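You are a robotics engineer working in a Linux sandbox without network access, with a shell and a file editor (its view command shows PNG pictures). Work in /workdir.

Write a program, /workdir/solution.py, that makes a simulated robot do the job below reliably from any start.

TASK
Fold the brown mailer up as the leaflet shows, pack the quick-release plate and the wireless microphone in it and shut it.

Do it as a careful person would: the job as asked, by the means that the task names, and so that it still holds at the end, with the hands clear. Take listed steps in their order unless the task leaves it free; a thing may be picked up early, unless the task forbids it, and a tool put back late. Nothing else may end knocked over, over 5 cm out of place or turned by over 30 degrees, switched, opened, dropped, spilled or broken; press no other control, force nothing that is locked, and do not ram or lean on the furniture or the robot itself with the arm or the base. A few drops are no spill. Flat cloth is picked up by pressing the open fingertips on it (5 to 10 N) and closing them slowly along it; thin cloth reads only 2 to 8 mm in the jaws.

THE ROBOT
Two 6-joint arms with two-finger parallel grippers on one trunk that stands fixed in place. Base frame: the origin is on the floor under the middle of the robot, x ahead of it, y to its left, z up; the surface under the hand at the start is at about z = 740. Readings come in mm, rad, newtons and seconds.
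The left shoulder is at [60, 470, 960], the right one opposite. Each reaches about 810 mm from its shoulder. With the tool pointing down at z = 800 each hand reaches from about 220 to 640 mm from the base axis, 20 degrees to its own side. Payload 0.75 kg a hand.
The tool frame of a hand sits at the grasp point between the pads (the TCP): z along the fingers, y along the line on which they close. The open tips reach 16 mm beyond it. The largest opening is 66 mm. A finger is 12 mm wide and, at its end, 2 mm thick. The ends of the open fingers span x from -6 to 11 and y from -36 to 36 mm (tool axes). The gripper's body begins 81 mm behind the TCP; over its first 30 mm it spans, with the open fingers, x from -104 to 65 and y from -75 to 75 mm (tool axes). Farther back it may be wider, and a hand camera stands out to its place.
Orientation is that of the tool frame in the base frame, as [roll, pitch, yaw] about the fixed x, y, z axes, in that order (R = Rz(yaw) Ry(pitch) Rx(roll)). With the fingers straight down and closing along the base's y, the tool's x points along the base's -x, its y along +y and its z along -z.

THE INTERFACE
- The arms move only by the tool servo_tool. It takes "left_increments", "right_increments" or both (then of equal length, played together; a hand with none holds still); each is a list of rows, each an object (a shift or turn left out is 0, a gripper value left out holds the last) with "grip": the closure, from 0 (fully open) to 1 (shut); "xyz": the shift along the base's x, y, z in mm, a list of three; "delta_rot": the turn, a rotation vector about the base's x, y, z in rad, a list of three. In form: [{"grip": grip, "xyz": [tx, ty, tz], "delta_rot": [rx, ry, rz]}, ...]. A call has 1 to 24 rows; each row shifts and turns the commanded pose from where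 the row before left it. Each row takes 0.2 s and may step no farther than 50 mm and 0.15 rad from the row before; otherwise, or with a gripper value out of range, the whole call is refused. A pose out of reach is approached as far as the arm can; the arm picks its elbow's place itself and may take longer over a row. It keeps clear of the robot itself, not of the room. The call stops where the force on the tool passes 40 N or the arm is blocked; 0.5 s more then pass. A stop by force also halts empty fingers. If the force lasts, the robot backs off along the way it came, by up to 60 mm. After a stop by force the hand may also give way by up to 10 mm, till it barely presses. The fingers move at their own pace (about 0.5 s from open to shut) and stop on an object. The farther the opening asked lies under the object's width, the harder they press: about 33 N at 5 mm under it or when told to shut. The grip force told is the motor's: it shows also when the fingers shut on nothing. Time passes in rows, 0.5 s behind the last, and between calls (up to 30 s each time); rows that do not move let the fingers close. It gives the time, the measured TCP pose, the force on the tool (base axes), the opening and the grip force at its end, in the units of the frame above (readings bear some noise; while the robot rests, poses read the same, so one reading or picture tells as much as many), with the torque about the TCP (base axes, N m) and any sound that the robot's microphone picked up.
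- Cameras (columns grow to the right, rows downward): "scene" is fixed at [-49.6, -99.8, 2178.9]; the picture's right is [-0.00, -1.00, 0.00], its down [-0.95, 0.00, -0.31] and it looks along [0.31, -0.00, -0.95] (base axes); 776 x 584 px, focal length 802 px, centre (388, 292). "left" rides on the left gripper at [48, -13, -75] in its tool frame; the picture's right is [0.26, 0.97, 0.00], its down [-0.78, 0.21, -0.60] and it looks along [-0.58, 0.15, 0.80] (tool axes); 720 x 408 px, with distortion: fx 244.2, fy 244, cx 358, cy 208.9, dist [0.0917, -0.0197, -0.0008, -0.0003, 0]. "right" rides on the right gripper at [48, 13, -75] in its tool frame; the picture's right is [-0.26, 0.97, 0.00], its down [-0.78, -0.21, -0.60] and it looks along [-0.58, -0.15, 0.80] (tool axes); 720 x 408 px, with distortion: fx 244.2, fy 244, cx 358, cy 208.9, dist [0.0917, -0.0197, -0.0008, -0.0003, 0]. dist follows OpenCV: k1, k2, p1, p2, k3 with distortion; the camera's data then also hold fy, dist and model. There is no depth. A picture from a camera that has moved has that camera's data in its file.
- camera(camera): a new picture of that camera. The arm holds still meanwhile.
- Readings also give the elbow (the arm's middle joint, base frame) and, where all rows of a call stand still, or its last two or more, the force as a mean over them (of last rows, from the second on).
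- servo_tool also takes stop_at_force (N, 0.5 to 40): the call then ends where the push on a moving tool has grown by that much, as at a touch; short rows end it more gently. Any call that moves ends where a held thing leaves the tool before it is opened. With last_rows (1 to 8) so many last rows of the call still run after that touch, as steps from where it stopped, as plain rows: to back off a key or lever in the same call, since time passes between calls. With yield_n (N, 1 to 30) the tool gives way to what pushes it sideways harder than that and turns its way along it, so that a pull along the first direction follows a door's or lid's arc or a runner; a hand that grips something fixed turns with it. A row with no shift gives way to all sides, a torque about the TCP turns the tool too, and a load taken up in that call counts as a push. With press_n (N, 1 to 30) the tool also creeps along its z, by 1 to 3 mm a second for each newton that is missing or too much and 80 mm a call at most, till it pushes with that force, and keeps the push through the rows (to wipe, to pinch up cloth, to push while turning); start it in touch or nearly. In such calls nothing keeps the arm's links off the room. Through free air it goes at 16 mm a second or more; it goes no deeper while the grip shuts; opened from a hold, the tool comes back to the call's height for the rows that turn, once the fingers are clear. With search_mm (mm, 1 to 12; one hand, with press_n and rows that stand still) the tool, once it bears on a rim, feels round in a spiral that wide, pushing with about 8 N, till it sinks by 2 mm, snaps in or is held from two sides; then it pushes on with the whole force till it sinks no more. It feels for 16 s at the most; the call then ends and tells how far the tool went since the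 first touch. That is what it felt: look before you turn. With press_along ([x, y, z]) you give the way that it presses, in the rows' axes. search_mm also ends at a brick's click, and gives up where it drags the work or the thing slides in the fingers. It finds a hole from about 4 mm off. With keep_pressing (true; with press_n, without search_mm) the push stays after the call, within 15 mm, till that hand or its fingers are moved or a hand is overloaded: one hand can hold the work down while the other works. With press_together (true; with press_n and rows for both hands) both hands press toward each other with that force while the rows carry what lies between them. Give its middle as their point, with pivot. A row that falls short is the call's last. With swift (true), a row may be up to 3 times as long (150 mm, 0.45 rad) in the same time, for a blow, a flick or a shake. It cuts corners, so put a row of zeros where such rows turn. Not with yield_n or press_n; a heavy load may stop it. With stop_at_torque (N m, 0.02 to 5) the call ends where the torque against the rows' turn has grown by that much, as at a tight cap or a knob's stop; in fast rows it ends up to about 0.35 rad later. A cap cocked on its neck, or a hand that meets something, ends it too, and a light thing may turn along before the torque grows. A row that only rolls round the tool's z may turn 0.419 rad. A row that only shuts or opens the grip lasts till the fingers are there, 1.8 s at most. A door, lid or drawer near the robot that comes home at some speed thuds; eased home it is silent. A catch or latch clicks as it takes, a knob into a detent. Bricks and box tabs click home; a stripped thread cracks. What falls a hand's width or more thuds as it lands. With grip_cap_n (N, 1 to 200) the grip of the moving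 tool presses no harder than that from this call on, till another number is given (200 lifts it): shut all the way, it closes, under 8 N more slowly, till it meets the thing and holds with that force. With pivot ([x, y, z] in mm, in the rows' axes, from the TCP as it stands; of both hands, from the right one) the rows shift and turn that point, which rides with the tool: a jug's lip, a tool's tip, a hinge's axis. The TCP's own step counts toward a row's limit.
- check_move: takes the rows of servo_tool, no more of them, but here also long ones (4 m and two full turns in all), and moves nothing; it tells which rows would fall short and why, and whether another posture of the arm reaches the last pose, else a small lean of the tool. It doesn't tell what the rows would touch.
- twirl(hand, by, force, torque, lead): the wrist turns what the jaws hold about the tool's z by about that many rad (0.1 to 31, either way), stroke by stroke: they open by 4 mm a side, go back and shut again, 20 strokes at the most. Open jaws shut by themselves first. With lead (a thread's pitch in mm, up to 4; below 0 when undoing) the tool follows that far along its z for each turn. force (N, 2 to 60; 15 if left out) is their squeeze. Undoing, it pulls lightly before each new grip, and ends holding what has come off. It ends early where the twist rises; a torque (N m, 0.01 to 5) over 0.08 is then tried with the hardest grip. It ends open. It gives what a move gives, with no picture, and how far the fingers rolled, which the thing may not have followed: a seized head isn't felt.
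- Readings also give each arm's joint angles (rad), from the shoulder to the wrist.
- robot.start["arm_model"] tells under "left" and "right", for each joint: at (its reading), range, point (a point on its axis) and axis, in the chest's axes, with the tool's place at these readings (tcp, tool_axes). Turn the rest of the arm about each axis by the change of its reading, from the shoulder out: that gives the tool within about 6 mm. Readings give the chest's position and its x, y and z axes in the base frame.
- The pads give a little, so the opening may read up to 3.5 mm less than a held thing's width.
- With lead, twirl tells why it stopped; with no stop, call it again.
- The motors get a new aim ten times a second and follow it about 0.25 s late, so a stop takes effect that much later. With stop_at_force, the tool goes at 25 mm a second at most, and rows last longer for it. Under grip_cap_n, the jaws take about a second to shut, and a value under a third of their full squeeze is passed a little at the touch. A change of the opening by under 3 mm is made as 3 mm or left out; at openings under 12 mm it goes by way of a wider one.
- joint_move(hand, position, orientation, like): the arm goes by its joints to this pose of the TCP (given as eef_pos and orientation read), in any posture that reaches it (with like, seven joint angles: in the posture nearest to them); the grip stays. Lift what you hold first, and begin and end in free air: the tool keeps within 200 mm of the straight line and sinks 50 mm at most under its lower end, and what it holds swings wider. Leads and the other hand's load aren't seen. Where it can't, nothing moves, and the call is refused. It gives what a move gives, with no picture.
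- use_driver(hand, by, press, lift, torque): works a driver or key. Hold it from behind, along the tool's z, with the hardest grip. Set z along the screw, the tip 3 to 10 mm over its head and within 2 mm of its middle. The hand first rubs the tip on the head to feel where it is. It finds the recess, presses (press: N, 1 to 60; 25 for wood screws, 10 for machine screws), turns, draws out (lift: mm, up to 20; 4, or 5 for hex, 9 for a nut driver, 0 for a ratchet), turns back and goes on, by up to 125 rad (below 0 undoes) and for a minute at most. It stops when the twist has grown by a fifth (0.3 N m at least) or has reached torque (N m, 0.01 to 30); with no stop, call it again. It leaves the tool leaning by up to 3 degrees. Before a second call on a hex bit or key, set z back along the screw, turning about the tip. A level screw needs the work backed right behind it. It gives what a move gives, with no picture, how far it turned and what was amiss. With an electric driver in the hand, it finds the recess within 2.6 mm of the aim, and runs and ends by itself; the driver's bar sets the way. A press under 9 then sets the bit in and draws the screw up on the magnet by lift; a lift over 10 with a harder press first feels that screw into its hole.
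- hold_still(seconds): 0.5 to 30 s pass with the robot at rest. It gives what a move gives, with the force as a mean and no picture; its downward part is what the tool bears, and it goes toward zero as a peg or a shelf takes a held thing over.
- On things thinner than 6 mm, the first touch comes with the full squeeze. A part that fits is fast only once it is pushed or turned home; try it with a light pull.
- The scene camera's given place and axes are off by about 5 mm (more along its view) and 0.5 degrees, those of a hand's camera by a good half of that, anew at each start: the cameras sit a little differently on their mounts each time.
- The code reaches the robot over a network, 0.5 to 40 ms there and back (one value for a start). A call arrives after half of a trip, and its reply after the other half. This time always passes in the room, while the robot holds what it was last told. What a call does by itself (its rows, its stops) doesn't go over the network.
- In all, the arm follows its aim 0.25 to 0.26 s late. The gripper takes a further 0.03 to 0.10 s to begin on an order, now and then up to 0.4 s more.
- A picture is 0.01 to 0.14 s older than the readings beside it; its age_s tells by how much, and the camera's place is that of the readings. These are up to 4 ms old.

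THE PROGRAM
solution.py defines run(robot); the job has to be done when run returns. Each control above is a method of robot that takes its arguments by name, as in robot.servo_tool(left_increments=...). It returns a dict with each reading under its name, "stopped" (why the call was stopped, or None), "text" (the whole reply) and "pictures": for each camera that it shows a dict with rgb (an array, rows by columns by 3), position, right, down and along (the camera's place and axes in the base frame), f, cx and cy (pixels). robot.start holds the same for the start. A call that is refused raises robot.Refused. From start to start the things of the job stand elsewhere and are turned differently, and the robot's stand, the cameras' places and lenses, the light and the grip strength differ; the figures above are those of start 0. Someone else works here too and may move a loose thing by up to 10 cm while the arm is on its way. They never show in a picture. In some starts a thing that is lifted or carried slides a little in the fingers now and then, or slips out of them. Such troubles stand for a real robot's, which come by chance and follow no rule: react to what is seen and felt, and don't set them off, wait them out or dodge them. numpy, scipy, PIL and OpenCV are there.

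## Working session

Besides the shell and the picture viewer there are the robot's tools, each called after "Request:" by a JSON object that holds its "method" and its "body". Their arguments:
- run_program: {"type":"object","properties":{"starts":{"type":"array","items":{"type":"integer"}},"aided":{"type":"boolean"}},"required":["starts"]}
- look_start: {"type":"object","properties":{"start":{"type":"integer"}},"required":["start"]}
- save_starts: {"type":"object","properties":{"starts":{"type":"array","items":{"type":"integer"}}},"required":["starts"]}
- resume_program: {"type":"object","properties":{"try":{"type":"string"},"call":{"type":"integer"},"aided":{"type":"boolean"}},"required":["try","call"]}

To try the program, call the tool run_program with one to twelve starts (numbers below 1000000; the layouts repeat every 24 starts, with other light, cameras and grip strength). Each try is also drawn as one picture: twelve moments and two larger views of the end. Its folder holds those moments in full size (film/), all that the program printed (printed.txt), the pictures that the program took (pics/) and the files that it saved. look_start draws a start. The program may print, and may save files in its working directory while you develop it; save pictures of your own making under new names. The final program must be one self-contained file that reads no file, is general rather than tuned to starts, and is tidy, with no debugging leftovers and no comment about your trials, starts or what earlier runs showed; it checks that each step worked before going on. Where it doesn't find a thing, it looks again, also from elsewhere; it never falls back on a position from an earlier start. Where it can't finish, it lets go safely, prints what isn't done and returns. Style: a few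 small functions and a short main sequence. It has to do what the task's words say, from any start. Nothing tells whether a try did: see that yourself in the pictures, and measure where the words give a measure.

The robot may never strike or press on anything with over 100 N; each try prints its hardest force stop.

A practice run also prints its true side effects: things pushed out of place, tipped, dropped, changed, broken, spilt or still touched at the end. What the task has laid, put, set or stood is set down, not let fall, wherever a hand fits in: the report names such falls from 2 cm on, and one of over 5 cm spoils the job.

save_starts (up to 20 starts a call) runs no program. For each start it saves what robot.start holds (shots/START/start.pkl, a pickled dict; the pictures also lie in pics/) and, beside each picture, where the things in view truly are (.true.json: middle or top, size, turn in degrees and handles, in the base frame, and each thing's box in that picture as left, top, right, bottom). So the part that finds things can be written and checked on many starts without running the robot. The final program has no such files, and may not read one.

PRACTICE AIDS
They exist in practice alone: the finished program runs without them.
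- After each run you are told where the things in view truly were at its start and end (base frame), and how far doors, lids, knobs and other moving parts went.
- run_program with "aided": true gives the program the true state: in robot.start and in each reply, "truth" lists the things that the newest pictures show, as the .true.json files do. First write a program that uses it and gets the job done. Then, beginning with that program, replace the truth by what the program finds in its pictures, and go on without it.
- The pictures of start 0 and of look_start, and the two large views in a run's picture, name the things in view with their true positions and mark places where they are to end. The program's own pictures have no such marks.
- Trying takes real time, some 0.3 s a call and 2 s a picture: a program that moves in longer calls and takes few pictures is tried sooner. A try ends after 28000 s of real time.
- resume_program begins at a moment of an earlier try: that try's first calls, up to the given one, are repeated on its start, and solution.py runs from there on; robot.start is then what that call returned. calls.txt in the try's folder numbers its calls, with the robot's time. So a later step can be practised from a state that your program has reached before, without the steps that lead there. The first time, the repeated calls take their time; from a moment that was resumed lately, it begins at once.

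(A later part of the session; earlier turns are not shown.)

```bash
cd /workdir && sed -n 1,480p src/e_steps.py
```

```text
# ---------------------------------------------------------------- looking about

SURVEY = [(1.0, 0.1, 1.7, 0.0, 1.8, -0.4), (0.3, 0.0, 1.6, -0.3, 1.5, -1.6), (0.6, 0.3, 1.6, -0.5, 1.1, -0.8),
          (0.5, -0.3, 1.9, 0.4, 1.6, 0.1), (0.8, 0.0, 1.8, -0.3, 1.7, 0.6), (0.2, 0.5, 1.2, 0.4, 1.2, 1.6)]
CLOSE_UPS = [(0.9, 0.7, 1.2, -0.1, 1.4, -0.7), (1.2, 0.8, 1.4, -1.6, 1.1, -1.9), (0.8, 0.3, 2.0, 0.7, 0.3, 0.3),
             (0.4, -0.5, 2.4, 1.3, 0.4, 0.1), (0.2, 0.4, 2.3, 2.0, 1.6, -0.3), (0.1, 0.2, 2.5, 1.9, 1.3, 0.8),
             (1.1, 0.8, 1.0, 0.1, 1.1, 2.4), (0.6, 1.0, 0.8, 0.9, 1.3, 1.9)]
LOOKS = [(0.4, 0.0, 2.1, 1.0, 1.0, -0.6), (0.6, 0.5, 1.1, 0.3, 1.7, -1.3)]
STANDBY = (0.4, 0.0, 2.2, 0.0, 1.0, 0.4)


def tour(rig, postures):
    """Pictures from each hand in each of the postures, and one from the fixed camera."""
    views = []
    for hand in HANDS:
        for q in postures:
            rig.swing(hand, np.array(q))
            views.append(View(rig, hand))
        rig.swing(hand, np.array(STANDBY))
    return views + [View(rig, "scene")]


def survey(rig, box, items):
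    """Finds the blank, calibrates the robot on it and finds the items."""
    rig.rest()
    views = []
    for postures, enough in ((SURVEY, 3), (LOOKS, 2)):
        views += tour(rig, postures)
        _, box.pose[:] = next(places(views, box, 12, 1))
        witnesses = [view.mount for view in calibrate(rig, views, box)]
        if min(map(witnesses.count, rig.arms.values())) >= enough:
            locate(views, items["left"], [])
            locate(views, items["right"], [items["left"].pose])
            return
    raise Snag("the flat mailer is not to be seen")


def look(rig, box, angles, shapes=({},)):
    """Brings the model of the mailer up to date, its other folds as in the shape that fits best.

    Returns by how much the folds fall short of the angles expected.
    """
    views, pose, folds = [], box.pose.copy(), box.folds
    for postures in (LOOKS, SURVEY):
        views += tour(rig, postures)
        findings = []
        for shape in shapes:
            box.pose[:], box.folds = pose, {**folds, **angles, **shape}
            if track(views, box, angles) > 0.25:
                findings.append((support(views, box), box.pose.copy(), box.folds))
        if findings:
            _, box.pose[:], box.folds = max(findings, key=lambda finding: finding[0])
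            return max((angle - box.folds[name] for name, angle in angles.items()), default=0)
    raise Snag("the mailer is not to be seen")


def attempt(rig, action, *arguments):
    """Runs an action and backs off if it snags. Tells whether it ran to its end."""
    try:
        action(rig, *arguments)
    except Snag as snag:
        print("Backing off:", snag)
        rig.withdraw()
        return False
    return True


def fold(rig, box, action, angles):
    """Repeats an action until a look shows the folds at their angles."""
    for _ in range(3):
        attempt(rig, action, box)
        if look(rig, box, angles) < 10:
            return
    raise Snag("the card does not stay folded")


# ---------------------------------------------------------------- sliding the blank

UPRIGHT = tool_axes(-Z, -X)
SPOTS = {work: np.array([x, 0, -np.pi / 2]) for work, x in (("back", 320), ("front", 432), ("packing", 400))}
TURNING_SPOT = np.array([390, 30])
FOLDING_X, SHUTTING_X = 395, 378


def other(hand):
    return HANDS[hand == "left"]


def leaning(inward, nod=0):
    return turn(Y, inward) @ turn(X, nod) @ UPRIGHT


def backed(aim, distance):
    return aim._replace(tip=aim.tip - distance * aim.axes[:, 2])


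def placed(pose, point):
    return pose[:2] + rotation(pose[2] * Z)[:2, :2] @ point


def drag(rig, box, goal):
    """Presses a fingertip of each hand on the flat card, and slides and turns the mailer in one stroke."""
    spin = wrap(goal[2] - box.pose[2])

    def fingers(z, shifted, turned):
        middle = blend(placed(box.pose, spot), placed(goal, spot), shifted)
        return box.paths(HANDS, Aim((130, 0, z), leaning(6)), pose=(*middle, spin * (turned - 0.5) - np.pi / 2))

    def awkwardness(spot):
        stance = np.array([*placed(box.pose, spot), -spin / 2 - np.pi / 2])
        tips = np.array([(*placed(stance, point), TABLE) for point in product((-142, -118, 118, 142), (-12, 12))])
        return np.linalg.norm(stance[:2] - (350, 0)) + 500 * np.any(np.abs(box.first_hits(1e4 * Z, tips)[1]) > 8)
    spot = min(product(range(-80, 81, 10), range(-30, -20 if box.folds["back"] > 20 else 90, 10)), key=awkwardness)
    way = [fingers(3, *progress) for progress in [(0, 0)] + [(1.08, t) for t in np.linspace(0, 1.1, 5)]]
    rig.enter({hand: fingers(70, 0, 0)[hand] + way[-1][hand] for hand in HANDS})
    rig.touch({hand: fingers(25, 0, 0)[hand] + way[0][hand] for hand in HANDS})
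    paths = {hand: [way[0][hand][0]._replace(push=-10 * Z)] for hand in HANDS}
    for hand, (a, b) in product(HANDS, zip(way, way[1:])):
        shift = b[hand][0].place - a[hand][0].place
        push = 5.5 * shift / max(10, np.linalg.norm(shift)) - 10 * Z
        paths[hand] += [a[hand][0]._replace(push=push), b[hand][0]._replace(push=push)]
    rig.move({hand: paths[hand] + way[-1][hand] + fingers(70, 1.08, 1.1)[hand] for hand in HANDS}, step=9)
    rig.rest()
    box.pose[:] = goal


def square(rig, box, goal, slack=1, slide=drag):
    """Slides the mailer into place. A large turn is made in parts, on a spot with room for it."""
    for _ in range(12):
        spin = wrap(goal[2] - box.pose[2])
        if np.all(np.abs([*(box.pose - goal)[:2], spin]) < slack * np.array([7, 6, 0.035])):
            return
        yaw = box.pose[2] + spin / (1 + abs(spin) // 0.87)
        attempt(rig, slide, box, goal if abs(spin) < 0.87 else np.r_[placed(np.r_[TURNING_SPOT, yaw], (0, -55)), yaw])
        look(rig, box, {})
    raise Snag("the mailer does not slide into place")


def line_up(rig, box):
    """Lays the blank straight before the robot and calibrates the arms on it in their working postures."""
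    square(rig, box, SPOTS["back"])
    calibrate(rig, tour(rig, LOOKS + CLOSE_UPS), box)


# ---------------------------------------------------------------- walls and ears

WALLS = {"front": -1, "back": 1}


def both_sides(name, angle):
    return {f"{hand} {name}": angle for hand in HANDS}


def pry(rig, box, hinge, edge, v, height):
    """Squeezes two opposite flat flaps by their edges and bends them up, keeping the fingertips level, to a height."""
    def at(u, z, lean=2):
        return Aim((u, v, z), leaning(lean))

    def arc(angle, wider=0, higher=0):
        radius = edge - hinge - np.interp(angle, (10, 40), (8, 10)) + wider
        return at(hinge + radius * cos(angle), 1.5 + radius * sin(angle) + higher, 2 + 0.4 * angle)
    rig.enter(box.paths(HANDS, at(edge + 25, 90), arc(60)))
    rig.touch(box.paths(HANDS, at(edge + 12, 25), at(edge + 10, 0)))
    rig.move(box.paths(HANDS, at(edge + 10, -1), at(edge - 4, -0.5)), step=4)
    rig.move(box.paths(HANDS, *map(arc, np.linspace(6, 32, 5))), step=8)
    trim = 0
    for angle in range(38, 61, 2):
        aims = {hand: arc(angle, higher=trim * SIDE[hand]) for hand in HANDS}
        rig.move({hand: box.paths(hand, aim)[hand] for hand, aim in aims.items()})
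        left, right = (aim.tip[2] + rig.offset(hand)[2] for hand, aim in aims.items())
        if left + right > 2 * height:
            break
        trim += 0.3 * (right - left)
    rig.move(box.paths(HANDS, arc(34, 2), arc(15, 10), at(edge + 24, 15), at(edge + 35, 100)), step=8)
    rig.rest()


def pry_ears(rig, box, wall):
    pry(rig, box, 95, 151.5, 88 * WALLS[wall], 42)


def pry_inner_walls(rig, box):
    pry(rig, box, 168, 228, 0, 44.5)


def on_ear(wall, wall_angle, ear_angle, up, along):
    """A point on the right ear of a wall, and the directions up the wall, along the ear and out of its face."""
    side = WALLS[wall]
    upward, inward = cos(wall_angle) * side * Y + sin(wall_angle) * Z, cos(wall_angle) * Z - sin(wall_angle) * side * Y
    lengthwise, face = cos(ear_angle) * X + sin(ear_angle) * inward, sin(ear_angle) * X - cos(ear_angle) * inward
    return np.array([95, 61.5 * side, 1.5]) + up * upward + along * lengthwise, upward, lengthwise, face


def bend_ears(rig, box, wall):
    """Slips a finger under each lifted ear of a wall, pinches the ears and bends them up."""
    def pinch(angle, gap=0):
        tip, _, lengthwise, face = on_ear(wall, 0, angle, 24, 34)
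        return Aim(tip, tool_axes(-lengthwise, -face), gap)
    around = pinch(43, 50)
    before = around._replace(tip=around.tip + (25, 0, 3))
    rig.enter(box.paths(HANDS, backed(before, 60), around, pinch(90)))
    rig.move(box.paths(HANDS, before, around), step=8)
    rig.pinch(box.paths(HANDS, pinch(43)))
    rig.move(box.paths(HANDS, *map(pinch, (56, 72, 90, 90, 70, 52)), pinch(46, 30), backed(pinch(46, 30), 70)))
    rig.rest()


def roll_wall(rig, box, wall):
    """Pinches both raised ears, rolls their wall far enough over for it to stay up and draws the mailer home by them."""
    def pinch(angle, ear, press=0, gap=0):
        tip, upward, lengthwise, face = on_ear(wall, angle, ear, 26, 20)
        slant = np.interp(angle, (22, 60), (22, 30))
        return Aim(tip, tool_axes(-cos(slant) * lengthwise - sin(slant) * upward, -WALLS[wall] * face), gap, 0, -press * Z)
    first = pinch(22, 42)
    near, around = (first._replace(tip=on_ear(wall, 0, ear, 26, 20)[0], gap=34) for ear in (48, 52))
    bend = [pinch(angle, ear, 3) for angle, ear in ((35, 34), (48, 24), (60, 15), (75, 7.5), (90, 0), (105, -5), (120, -10), (130, -14), (140, -17))]
    back = [pinch(angle, ear, 2) for angle, ear in ((125, -12), (110, -6), (95, 0), (80, 0), (68, 0))]
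    rig.enter(box.paths(HANDS, backed(near, 90), first, *bend))
    rig.move(box.paths(HANDS, backed(near, 45), around))
    rig.pinch(box.paths(HANDS, first))
    rig.move(box.paths(HANDS, *bend))
    rig.move(box.paths(HANDS, *back))
    box.pose[0] = min(box.pose[0], FOLDING_X)
    rig.move(box.paths(HANDS, pinch(68, 0, 1), pinch(68, 0, gap=30), backed(pinch(68, 0, gap=30), 70)))
    rig.rest()


def raise_wall(rig, box, wall):
    """Bends up the ears of a wall to serve as handles, and raises the wall by them."""
    ears = partial(both_sides, wall + " ear")
    stages = ((33, roll_wall, {wall: 65, **ears(0)}), (11, bend_ears, ears(43)), (-90, pry_ears, ears(22)))
    for slack in (1, 2, 2, 2) * 2:
        square(rig, box, SPOTS[wall], slack)
        action, angles = next(stage for least, *stage in stages if min(box.folds[ear] for ear in ears(0)) > least)
        attempt(rig, action, box, wall)
        look(rig, box, angles)
        if box.folds[wall] > 45:
            return
    raise Snag("the wall does not stay up")


def on_floor(u, z, press=0):
    return Aim((u, 0, z), turn(Y, 18) @ tool_axes(-Z, Y), JAWS, 0, -press * Z)


def hold_floor(rig, box, hand, u):
    rig.enter(box.paths(hand, on_floor(u, 110), on_floor(u, 3)))
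    rig.move(box.paths(hand, on_floor(u, 20), on_floor(u, 3), on_floor(u, 3, 18)), step=16)


def free_floor(rig, box, hand, u):
    rig.move(box.paths(hand, on_floor(u, 3), on_floor(u, 130)), step=25)
    rig.rest(hand)


def fold_ears(rig, box, hand):
    """Pushes the two ears of one side in, well past square, while the other hand holds the floor down."""
    def at(wall, angle, push=0, along=44, up=28, off=8):
        tip, _, _, face = on_ear(wall, box.folds[wall], angle, up, along)
        heading = -20 if wall == "back" else np.interp(angle, (20, 110, 150), (-6, 0, 12))
        behind = cos(heading) * X + sin(heading) * Y + 1.1 * Z
        return Aim(tip + off * face, tool_axes(-behind, np.cross(Z, behind)), 0, 0, -push * face)
    hold_floor(rig, box, other(hand), -8)
    rig.enter(box.paths(hand, at("front", 0, along=90, up=70, off=20), *(at(wall, angle) for wall in WALLS for angle in (0, 170))))
    approaches = {"front": [at("front", 0, along=70, up=40, off=27)],
                  "back": [at("back", 0, along=100, up=50, off=-40), at("back", 0, along=82, up=35, off=27)]}
    for wall, approach in approaches.items():
        rig.move(box.paths(hand, *approach, at(wall, 0, off=27)), step=25)
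        rig.move(box.paths(hand, *(at(wall, angle, 2.5, up=np.interp(angle, (90, 150), (28, 10))) for angle in range(10, 171, 20))))
        rig.move(box.paths(hand, *(at(wall, angle, up=10) for angle in (145, 120, 100, 80)),
                           at(wall, 76, up=14, off=20), at(wall, 72, off=45)), step=16)
    rig.move(box.paths(hand, at("back", 70, off=60), at("back", 70, up=90, off=120)), step=25)
    rig.rest(hand)
    free_floor(rig, box, other(hand), -8)


# ---------------------------------------------------------------- side walls

TURNING_DOWN = (67, 45, 0, 36, 7, 260), (68, 32, 0, 34, 4), (69, 21, 0, 33, 2)


def on_side(u, z, lean, gap=0, push=0, way=270, v=-3):
    """The inner fingertip at the right side wall, pushing along a direction in the plane of u and z."""
    axes = leaning(lean, np.interp(lean, (0, 12, 25, 45), (26, 23, 8, 0)))
    return Aim((u, v, z), axes, gap, 1, push * (cos(way) * X + sin(way) * Z))


def on_rim(z, gap=0, press=0, lean=-3, u=95):
    return Aim((u, -6, z), leaning(lean, 26), gap, 0, -press * Z)


def on_crest(z, press=0):
    """The shut fingertips with their blunt edge across the rolled wall."""
    return Aim((95, -3, z), turn(Z, 20) @ turn(X, 26) @ tool_axes(-Z, Y), 0, 0, -press * Z)


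def under(outer, inner, along, push=0, off=3):
    """The fingertips under the inner wall of a side with these folds, so far along from the top strip."""
    slope = outer + inner
    u = 98.2 + 69.8 * cos(outer) + along * cos(slope) + off * sin(slope)
    z = 1.5 + 69.8 * sin(outer) + along * sin(slope) - off * cos(slope)
    return on_side(u, z, 45, 0, push, slope + 90, -6)


def raise_side(rig, box, hand):
    """Gets a fingertip under the lifted inner wall and pushes the whole side upright."""
    up = [(0, 35, 46, 1, 8), (10, 48, 42, 3, 4), (25, 50, 38, 3), (45, 50, 36, 3), (65, 52, 34, 3), (80, 54, 33, 4), (90, 55, 32, 6)]
    rig.enter(box.paths(hand, under(0, 40, 110, off=30), under(0, 27, 60, off=20), under(*up[-1]), on_side(67, 45, 0), on_rim(15), on_crest(68)))
    rig.move(box.paths(hand, under(0, 17, 80, off=11), under(0, 17, 61, off=12), under(0, 17, 50, off=9.5)), step=16)
    rig.move(box.paths(hand, *starmap(under, up)), step=8)


def on_ears(u, z, gap, press=0):
    axes = tool_axes(-cos(24) * X - sin(24) * Z, -Y)
    return Aim(np.array([u, 1 + gap / 16, z]) - axes @ [10, 0, -21], axes, gap, 0, -press * Z)


def clamp_ears(rig, box, hand):
    """Presses the ears of one side down with the open jaws, which stands the front and back walls up."""
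    rig.enter(box.paths(hand, on_ears(130, 120, JAWS), on_ears(100, 66, JAWS), on_ears(96, 52, 0)))
    rig.move(box.paths(hand, on_ears(100, 80, JAWS), on_ears(100, 66, JAWS), on_ears(100, 65, JAWS, 8)))
    rig.move(box.paths(hand, on_ears(98, 59, 40, 11), on_ears(96, 52, 14, 14), on_ears(96, 51, 8, 14)), squeeze=5.3)


def free_ears(rig, box, hand):
    rig.move(box.paths(hand, on_ears(96, 56, 8), on_ears(100, 85, 8), on_ears(130, 130, 8)), step=16)
    rig.rest(hand)


def roll_over(rig, box, hand):
    """Sets the finger close to the top strip, so that both of its creases give, and rolls the inner wall over."""
    def go(*stages, aim=on_side, **pace):
        rig.move(box.paths(hand, *starmap(aim, stages)), **pace)
    go((75, 40, 33), (55, 30, 33), (35, 24, 33), (35, 24, 9), aim=under)
    go((47, 24, 9), (60, 26, 9, 2), (75, 29, 9, 3), (90, 33, 9, 4), aim=under, step=6)
    go((95, 78, 15, 0, 4, 205), (96, 78, 15, 44, 4, 205), step=6, squeeze=4)
    go((90, 76, 15, 44, 15, 215), (85, 72, 12, 44, 22, 226), step=2.5)
    go((80, 68, 8, 44, 18, 232), (72, 58, 4, 40, 11, 245), *TURNING_DOWN, step=5)


def roll_again(rig, box, hand):
    """Sweeps a rolled side that has sprung open upright with the outer finger, and turns it down with the inner one."""
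    def behind(outer, lean, gap=JAWS, push=0, off=2):
        tip, inward = (98.2 + 48 * cos(outer) + off, -3, 48 * sin(outer)), cos(outer) * Z - sin(outer) * X
        return Aim(tip, leaning(lean, 27 - lean / 2.5), gap, -1, push * inward)
    outer = min(box.folds[hand + " outer"], 85)
    way = [behind(outer, 50, off=12), behind(outer, 50), behind(90, 35, push=5), behind(90, 20, 50, 5), behind(90, 5, 40)]
    way += starmap(on_side, TURNING_DOWN)
    rig.enter(box.paths(hand, behind(outer, 50, off=55), *way, on_rim(15), on_crest(68)))
    rig.move(box.paths(hand, *way), step=6)


def close_side(rig, box, hand):
    """Pinches the rolled wall shut, in several bites if its tabs drag on the floor."""
    for z in (20, 15, 15, 15):
        rig.move(box.paths(hand, on_side(80, z, 0, 21), on_rim(z, 10), *[on_rim(z)] * 3), step=5, squeeze=4)
        if 6 < rig.width(hand) < 14:
            return
    raise Snag("the side has not rolled over")


def clicked(rig):
    return rig.heard.count("click") >= 2


def seat_tabs(rig, box, hand):
    """Draws the tabs of the rolled wall into their slots, and presses on its top unless both have clicked."""
    def go(*aims, **pace):
        rig.move(box.paths(hand, *aims), **pace)
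    for cap in (8, 14):
        close_side(rig, box, hand)
        go(on_rim(19, 0, 8), *(on_rim(z, 0, 12) for z in (18, 17, 14, 11)), cap=cap)
        go(*[on_rim(14, 0, 10, 0)] * 3, cap=200)
        if clicked(rig):
            break
    go(on_rim(14, lean=0), on_rim(14, 33, lean=0), on_rim(88, 33, lean=0), step=20, squeeze=8)
    if not clicked(rig):
        go(on_crest(88), on_crest(69), on_crest(68, 24), on_crest(68, 24), on_crest(69), on_crest(88), step=5)


def straddle(rig, box, hands):
    rig.enter(box.paths(hands, on_rim(110, 33, lean=0), on_rim(14, lean=0), on_crest(68)))
    rig.move(box.paths(hands, on_rim(16, 33, lean=0)), step=16)


def hold_sides(rig, box, hands):
    straddle(rig, box, hands)
    rig.pinch(box.paths(hands, on_rim(16, lean=0)))


def free_sides(rig, box, hands):
    rig.move(box.paths(hands, on_rim(14, lean=0), on_rim(14, 33, lean=0), on_rim(100, 33, lean=0)), step=20, squeeze=8)
    rig.rest()


def slide_box(rig, box, goal):
    """Slides the box by its locked sides."""
    hold_sides(rig, box, HANDS)
    for box.pose[:] in np.linspace(box.pose, goal, 5)[1:]:
        rig.move(box.paths(HANDS, on_rim(16, lean=0)))
    free_sides(rig, box, HANDS)


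def seat_again(rig, box, hand):
    straddle(rig, box, hand)
    seat_tabs(rig, box, hand)
    rig.rest(hand)


def roll_first_side(rig, box, hand):
    """Rolls up a side while the other hand holds the floor, and then the ears across the box."""
    helper, fresh = other(hand), not box.folds[hand + " top"]
    if fresh:
        hold_floor(rig, box, helper, 15)
        raise_side(rig, box, hand)
        free_floor(rig, box, helper, 15)
    clamp_ears(rig, box, helper)
    (roll_over if fresh else roll_again)(rig, box, hand)
    seat_tabs(rig, box, hand)
    free_ears(rig, box, helper)
    rig.rest(hand)


def roll_second_side(rig, box, hand):
    """Rolls up a side while the other hand holds the box by the locked one."""
    helper, fresh = other(hand), not box.folds[hand + " top"]
    hold_sides(rig, box, helper)
    rig.move(box.paths(helper, on_rim(14, 0, 10, 0)))
    if fresh:
        raise_side(rig, box, hand)
        box.pose[1] += rig.offset(helper)[1]
    (roll_over if fresh else roll_again)(rig, box, hand)
    seat_tabs(rig, box, hand)
    free_sides(rig, box, helper)


def lock_side(rig, box, hand):
    """Rolls up one side until it stands, and its tabs have clicked or go no farther however often they are pressed."""
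    shapes = [{hand + " outer": outer, hand + " top": top, hand + " inner": inner}
              for outer, top, inner in ((90, 80, 100), (50, 42, 63), (45, 0, 40), (0, 0, 17))]
    shapes[0].update({"front": 89, "back": 88, hand + " front ear": 90, hand + " back ear": 90})
    roll = roll_second_side if box.folds[other(hand) + " top"] else roll_first_side
    rig.heard, stood = "", 0
    for _ in range(6):
        attempt(rig, seat_again if stood else roll, box, hand)
        stands = look(rig, box, {hand + " outer": 90}, shapes[:1] if clicked(rig) else shapes) < 15
        stood = stands * (stood + 1)
        if stood >= (1 if clicked(rig) else 3):
            return
    raise Snag("the side does not lock")


# ---------------------------------------------------------------- the items

def over(z, lean, gap, u=0):
    """A grasp across an item's width, with the hand's camera toward its v."""
    return Aim((u, -4, z), leaning(*lean) @ turn(Z, 180), gap)


def parking_spot(hand):
    return np.array([400, 430 * SIDE[hand], SIDE[hand] - np.pi / 2])


def draw_near(rig, hand, item):
    """Presses the fingertips on an item and slides it toward the parking spot."""
    def at(v, z, press=0):
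        return Aim((0, v, z), leaning(0, 42 + v / 4), 16, 0, -press * (Z - Y * v / 180))
    x, y, _ = item.pose - parking_spot(hand)
    paths = item.paths(hand, at(-80, 80), at(0, 40), at(0, 20), at(0, 20, 8), at(-90, 20, 8), at(-90, 24), at(-90, 80),
                       pose=(*item.pose[:2], np.arctan2(-x, y)))
    rig.enter(paths)
    rig.move(paths, step=8)
    rig.rest(hand)


def grasp_lean(rig, hand, item):
    """Turns the item's frame the way that suits the wrist and returns the least lean, if any, that brings it within reach."""
    def reach(lean):
```

```bash
cd /workdir && ls runs/091_start502/film; python3 - <<'E'
from PIL import Image,ImageDraw
import json,numpy as np
d='runs/091_start502/pics/'
L=['444_left','452_right','481_left','483_left','487_right','489_right']
sh=Image.new('RGB',(1200,1020))
for n,p in enumerate(L):
    im=Image.open(d+p+'.png').resize((600,340),Image.LANCZOS)
    ImageDraw.Draw(im).text((3,3),p,fill=(255,0,0))
    sh.paste(im,(n%2*600,n//2*340))
sh.save('/tmp/two.png')
E
ls; sed -n 1,133p src/c_things.py
```

```text
00_0s.png
01_54s.png
02_89s.png
03_141s.png
04_188s.png
05_270s.png
06_362s.png
07_464s.png
08_540s.png
09_650s.png
10_725s.png
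11_782s.png
L.pkl
S.pkl
crop.py
design.py
design2.py
design3.py
dev
ed.py
geo.py
log.txt
maps.py
mk.sh
mkcases.py
mkpar.py
mkvar.py
mock.py
mock2.py
mock3.py
mock4.py
mock5.py
pics
pt.py
r2.py
rolls.py
runs
sheet.py
shots
smoke.py
solution.py
src
start0
t1.py
t10.py
t11.py
t12.py
t13.py
t14.py
t15.py
t16.py
t17.py
t18.py
t19.py
t2.py
t20.py
t21.py
t22.py
t23.py
t24.py
t25.py
t26.py
t27.py
t28.py
t29.py
t3.py
t30.py
t31.py
t32.py
t33.py
t34.py
t35.py
t36.py
t4.py
t40.py
t41.py
t42.py
t43.py
t44.py
t45.py
t5.py
t6.py
t7.py
t8.py
t9.py
tr.py
v


# ---------------------------------------------------------------- things

Panel = namedtuple("Panel", "parent hinge axis outline")
Aim = namedtuple("Aim", "tip axes gap finger push", defaults=(0, 0, NONE))


def mirrored(half):
    return half + [(-u, v) for u, v in half[::-1] if u]


def slab(width, length):
    return {"base": Panel(None, NONE, X, mirrored([(width / 2, length / 2), (width / 2, -length / 2)]))}


def mailer_panels():
    """The flat blank, with u to the right and v toward the lid. Outlines run clockwise."""
    panels = slab(196.4, 123)
    panels["front"] = Panel("base", -61.5 * Y, -X, mirrored([(95, -61.5), (95, -124.3), (10, -124.3), (7, -117.2), (0, -114.3)]))
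    panels["back"] = Panel("base", 61.5 * Y, X, mirrored([(95, 124.5), (95, 61.5)]))
    panels["lid"] = Panel("back", 124.5 * Y, X, mirrored([(87.3, 244.3), (87.3, 124.5)]))
    panels["tuck"] = Panel("lid", 244.3 * Y, X, mirrored([(61, 301.7), (69, 300), (75.5, 295.5), (79.8, 289), (81.3, 281), (81.3, 244.3)]))
    ear = [(95, 124), (128, 120), (151.5, 106), (151.5, 68), (148.5, 65.3), (95, 65.3)]
    wing = [(87.3, 237.3), (140.2, 219), (140.2, 176), (130, 161.5), (120.5, 150), (108.5, 137), (98, 130), (87.3, 127)]
    inner = [(168, 59), (228, 55), (228, 45), (231, 43), (231, 23), (228, 21)]
    for side, out in (("left ", -1), ("right ", 1)):
        for name, parent, outline in (
                ("front ear", "front", [(u, -v) for u, v in ear[::-1]]), ("back ear", "back", ear), ("wing", "lid", wing),
                ("outer", "base", [(98.2, 63.5), (161.3, 63.5), (161.3, -63.5), (98.2, -63.5)]),
                ("top", side + "outer", [(161.3, 59), (168, 59), (168, -59), (161.3, -59)]),
                ("inner", side + "top", inner + [(u, -v) for u, v in inner[::-1]])):
            panels[side + name] = Panel(parent, out * outline[0][0] * X, -out * Y, [(out * u, v) for u, v in outline[::out]])
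    return panels


def edge_samples(outline, spacing=6):
    """Points along an outline, each with the direction of its edge."""
    corners = np.c_[outline, np.zeros(len(outline))]
    for a, b in zip(corners, np.roll(corners, -1, axis=0)):
        length = np.linalg.norm(b - a)
        count = int(max(1, (length - 4) / spacing)) * (length > 7)
        for k in range(count):
            yield a + unit(b - a) * (2 + (length - 4) * (k + 0.5) / count), unit(b - a)


def card_contrast(step):
    return step @ [0.83, 0.67, -1.25]


def blue_contrast(step):
    return step @ [-0.5, 0, 0.5]


def dark_contrast(step):
    return step @ [-0.2, -0.2, -0.2]


class Thing:
    """Flat panels hinged to each other, and where and how they are believed to lie.

    `contrast` tells how much a step in log colour, from outside to inside, looks like the thing's outline.
    `marks` are the outlines of pale patches printed on its top, `plains` those of plain patches beside them.
    """

    def __init__(self, name, panels, thickness, contrast, marks=(), plains=()):
        self.name, self.panels, self.thickness, self.contrast = name, panels, thickness, contrast
        self.marks, self.plains, self.pose, self.misses = marks, plains, np.zeros(3), []
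        self.folds = dict.fromkeys(panels, 0.0)
        samples = [(k, *sample) for k, panel in enumerate(panels.values()) for sample in edge_samples(panel.outline)]
        samples += [(0, point + Z * thickness / 2, -along) for mark in marks for point, along in edge_samples(mark)]
        self.owners, self.samples, self.tangents = map(np.array, zip(*samples))
        self.printed = self.samples[:, 2] > 0
        self.chart = np.full((640, 640), -1, np.int16)
        for k, panel in enumerate(panels.values()):
            cv2.fillPoly(self.chart, [np.int32(16 * (np.array(panel.outline) + 320))], k, shift=4)

    def frames(self):
        """For each panel, the turn and the shift that take it from the flat to where it is."""
        frames = {None: (rotation(self.pose[2] * Z), np.r_[self.pose[:2], TABLE + self.thickness / 2])}
        for name, panel in self.panels.items():
            axes, origin = frames[panel.parent]
            folded = axes @ turn(panel.axis, self.folds[name])
            frames[name] = folded, origin + (axes - folded) @ panel.hinge
        return tuple(map(np.array, zip(*list(frames.values())[1:])))

    def points(self):
        axes, origins = self.frames()
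        return np.einsum("nij,nj->ni", axes[self.owners], self.samples) + origins[self.owners]

    def first_hits(self, eye, points):
        """Which panel (or -1) the rays from the eye through the points meet first, and how far beyond the points."""
        axes, origins = self.frames()
        starts, rays = np.einsum("ki,kij->kj", eye - origins, axes)[:, None], unit(points - eye) @ axes
        depths = -starts[..., 2] / (rays[..., 2] + 1e-9)
        u, v, _ = np.clip(starts + depths[..., None] * rays + 320.5, 0, 639).astype(int).transpose(2, 0, 1)
        depths[(self.chart[v, u] != np.arange(len(axes))[:, None]) | (depths < 0)] = np.inf
        nearest = depths.min(axis=0)
        return np.where(np.isinf(nearest), -1, depths.argmin(axis=0)), nearest - np.linalg.norm(points - eye, axis=1)

    def edges(self, eye):
        """The samples that lie on edges seen from the eye: their numbers, places and directions, and which are outline."""
        (axes, origins), points = self.frames(), self.points()
        normals = axes[self.owners, :, 2]
        tangents = np.einsum("nij,nj->ni", axes[self.owners], self.tangents)
        outward, rays = np.cross(normals, tangents), unit(points - eye)
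        facing = np.sum(rays * normals, axis=1, keepdims=True)
        across = unit(np.cross(rays, tangents)) * np.sign(facing)
        rims = points + normals * (np.sign(np.sum(across * normals, axis=1)) * ~self.printed)[:, None] * self.thickness / 2
        behind, depth = self.first_hits(eye, rims + 2 * across)
        parallel, apart = (np.abs(np.sum(axes[behind, :, 2] * v, axis=1)) for v in (normals, points - origins[behind]))
        flush = (behind >= 0) & (parallel > 0.96) & (apart < 8)
        seen = (self.first_hits(eye, points - 2 * outward)[0] == self.owners) & (depth > -6) & ~flush & (np.abs(facing[:, 0]) > 0.1)
        seen |= self.printed
        return np.flatnonzero(seen), rims[seen], tangents[seen], across[seen], ((behind < 0) | self.printed)[seen]

    def paths(self, hands, *aims, pose=None):
        """Turns aims for the right fingertips, in the thing's frame, into paths. The left hand mirrors them."""
        x, y, yaw = self.pose if pose is None else pose

        def reach(aim, side):
            frame = rotation(yaw * Z) * [-side, 1, 1]
            place = aim.tip - aim.axes @ [4, aim.finger * aim.gap / 2, 16]
            return Pose(frame @ place + [x, y, TABLE], frame @ aim.axes * [1, -side, 1], aim.gap, frame @ aim.push)
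        return {hand: [reach(aim, SIDE[hand]) for aim in aims] for hand in HANDS if hand in hands}


def make_things():
    marks = [mirrored([(17, -14.5), (17, -19.5)]), mirrored([(16, 21), (16, 9)])]
    plains = [mirrored([(20, 4), (20, -9)]), *([(u - 3, 24), (u + 3, 24), (u + 3, -24), (u - 3, -24)] for u in (-26, 26))]
    return (Thing("the mailer", mailer_panels(), 3, card_contrast),
            {"left": Thing("the quick-release plate", slab(50, 90), 17, blue_contrast),
             "right": Thing("the microphone", slab(46, 50), 18, dark_contrast, marks, plains)})
```

View /tmp/two.png

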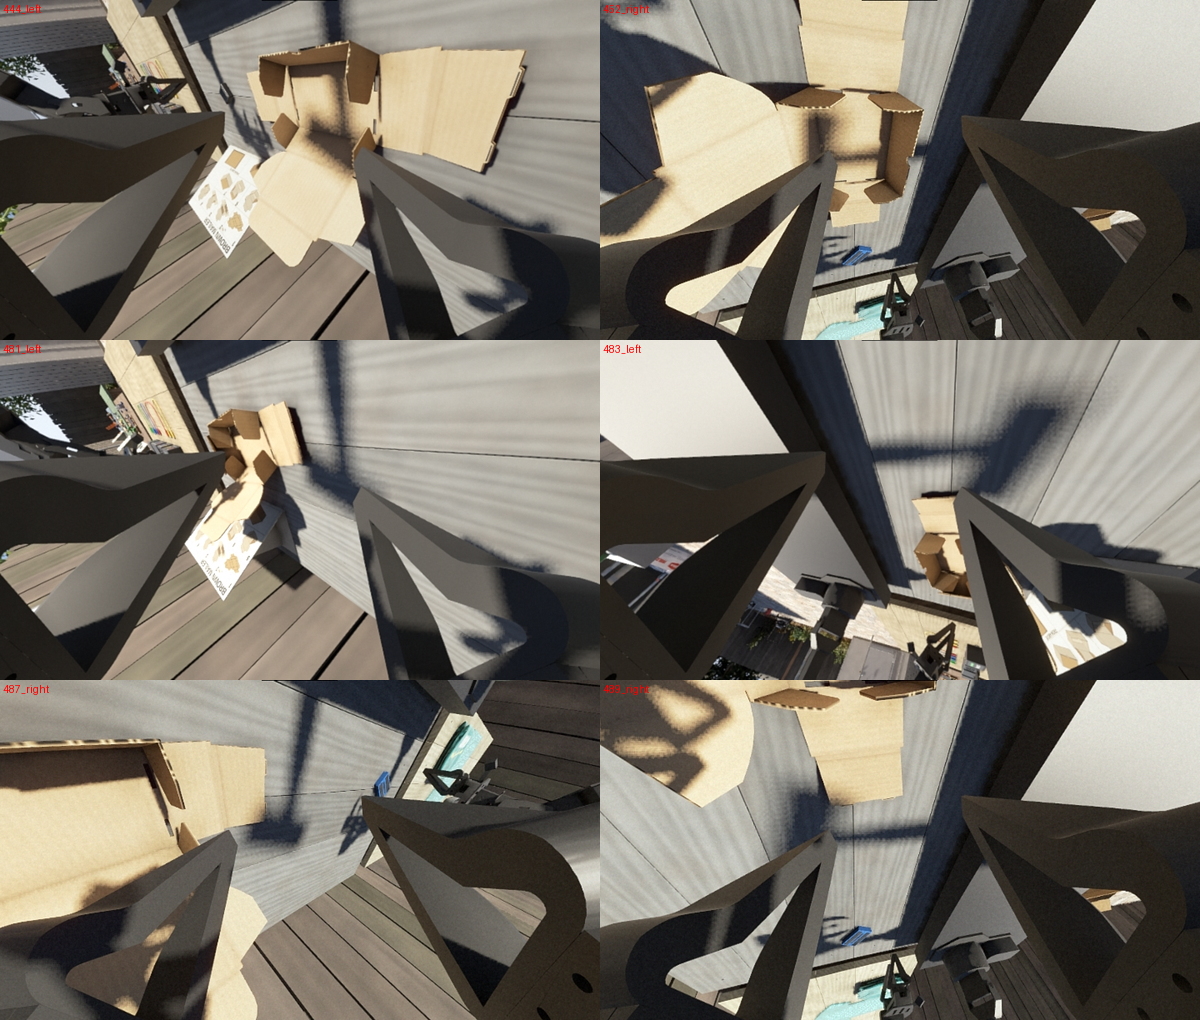

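```bash
cd /workdir && cat mk.sh; ls dev; wc dev/* | tail -30; cat smoke.py | head -70
```

```text
# usage: mk.sh STOP [CK] [WATCH steps]
(cat src/[a-f]_*.py dev/tru.py $VAR dev/hook.py; echo "FALLBACK=${FB:-True}; STOP='$1'; CK='$2'; WATCH='$3'.split()") > solution.py; python3 -c "import solution"
base.py
cal.py
cam.py
ctl.py
dbg.py
e.py
e_back.py
e_front.py
fit.py
flat.py
hook.py
kin.py
leaf.json
lib.py
model.py
old_walls.py
par13.py
shape.py
src_v2
steps.py
steps_v1.py
tru.py
var.py
var_body.py
var_drop.py
var_roll.py
     35      91    1657 dev/base.py
     34      90    1911 dev/cal.py
     16      49     898 dev/cam.py
    103     404    6631 dev/ctl.py
     73     326    4680 dev/dbg.py
      5       9     234 dev/e.py
     38     116    3129 dev/e_back.py
     14      48    1058 dev/e_front.py
     49     128    3074 dev/fit.py
     23      82    1578 dev/flat.py
    115     488    7241 dev/hook.py
     21      49    1013 dev/kin.py
      0      40     299 dev/leaf.json
     42     190    2750 dev/lib.py
     26      91    1825 dev/model.py
     51     172    4565 dev/old_walls.py
      4      50     405 dev/par13.py
     20      67    1219 dev/shape.py
      0       0       0 dev/src_v2
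    229     778   16196 dev/steps.py
    229     778   16196 dev/steps_v1.py
     21     146    1785 dev/tru.py
      7      24     371 dev/var.py
     50     309    3126 dev/var_body.py
     22      75    1253 dev/var_drop.py
     21     101     914 dev/var_roll.py
   1248    4701   84008 total
"""Runs solution.py as built on a fake robot that follows commands; vision is stubbed below the hook's wrappers. argv: snag rate"""
import pickle,sys,os,json,numpy as np
src=open('/workdir/solution.py').read(); os.makedirs('/tmp/smoke',exist_ok=True); start=pickle.load(open('/workdir/shots/13/start.pkl','rb')); os.chdir('/tmp/smoke')
RATE=float(sys.argv[1]) if len(sys.argv)>1 else 0; rnd=np.random.default_rng(int(sys.argv[2]) if len(sys.argv)>2 else 0)
stub='''
def places(views,t,*a): yield 1,np.array([300.,-20,-1.3])
def sightings(views,blank,doubt): return [(v,*v.pose(),np.eye(6)) for v in views]
def locate(v,t,avoid): list(avoid); t.pose[:]=(480,300*(1 if 'plate' in t.name else -1),.4); return 1
def search(v,t,k,*a): return np.zeros(len(k))
def refine(v,t,k,*a): return np.ones(100),0
def scan(*a): pass
_ag=agreement
def agreement(v,t): _ag(v,t); return 1
'''
k=src.index('# ---------------------------------------------------------------- looking about'); G={}; exec(src[:k]+stub+src[k:],G); R=G['Rotation']
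class Robot:
    class Refused(Exception): pass
    def __init__(s):
        s.start=start; s.t=0; s.n=0; s.arms={h:G['Arm'](h,start) for h in G['HANDS']}; s.P={h:list(G['read_pose'](start,h)) for h in s.arms}; s.g=dict.fromkeys(s.arms,66.)
    def reply(s,stop=None):
        s.n+=1; s.t+=1; r=dict(stopped=stop,text='',time=s.t,heard='click, click' if s.n%7==0 else None)
        for h,a in s.arms.items():
            a.q=a.inverse(*s.P[h],a.q)[0]; p,M=a.forward(a.q+G['SAG']*a.loads(a.q))[:2]
            r.update({h+'_eef_pos':p.tolist(),h+'_orientation':R.from_matrix(M).as_euler('xyz').tolist(),h+'_joint angles':np.insert(a.q,2,0).tolist(),h+'_finger_force':30,h+'_width':45 if abs(s.g[h]-33)<.1 else max(s.g[h],8)})
        return r
    def joint_move(s,**k):
        json.dumps(k); h=k['hand']; s.P[h]=[np.array(k['position']),R.from_euler('xyz',k['orientation']).as_matrix()]; s.arms[h].q=np.delete(k['like'],2); return s.reply()
    def servo_tool(s,**k):
        json.dumps(k); L={len(v) for m,v in k.items() if 'incr' in m}; assert len(L)==1 and 0<min(L)<25,L; assert set(k)<={'left_increments','right_increments','grip_cap_n'}
        for h in s.arms:
            for row in k.get(h+'_increments',[]):
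                assert np.linalg.norm(row['xyz'])<=50 and np.linalg.norm(row['delta_rot'])<=.15
                s.P[h]=[s.P[h][0]+row['xyz'],R.from_rotvec(row['delta_rot']).as_matrix()@s.P[h][1]]; s.g[h]=66*(1-row['grip']); s.arms[h].q=s.arms[h].inverse(*s.P[h],s.arms[h].q)[0]
        return s.reply(rnd.choice(['force','stopped in row 1 (right hand): the held thing left the tool']) if rnd.random()<RATE else None)
    def camera(s,camera):
        p=dict(start['pictures'][camera])
        if camera in s.arms: a=s.arms[camera]; x,M=s.P[camera]; C=M@a.lens[1]; p.update(position=x+M@a.lens[0],right=C[:,0],down=C[:,1],along=C[:,2])
        return dict(pictures={camera:p},truth=[])
if os.path.exists('log.txt') and 'class Spy' not in src: os.remove('log.txt')
r=Robot(); G['run'](r); print('calls',r.n); os.system("grep -v '^    \\.' log.txt 2>/dev/null | grep -v 'look\\|touch\\|^#' | cut -c1-150 | tail -12")wc: dev/src_v2: Is a directory
```

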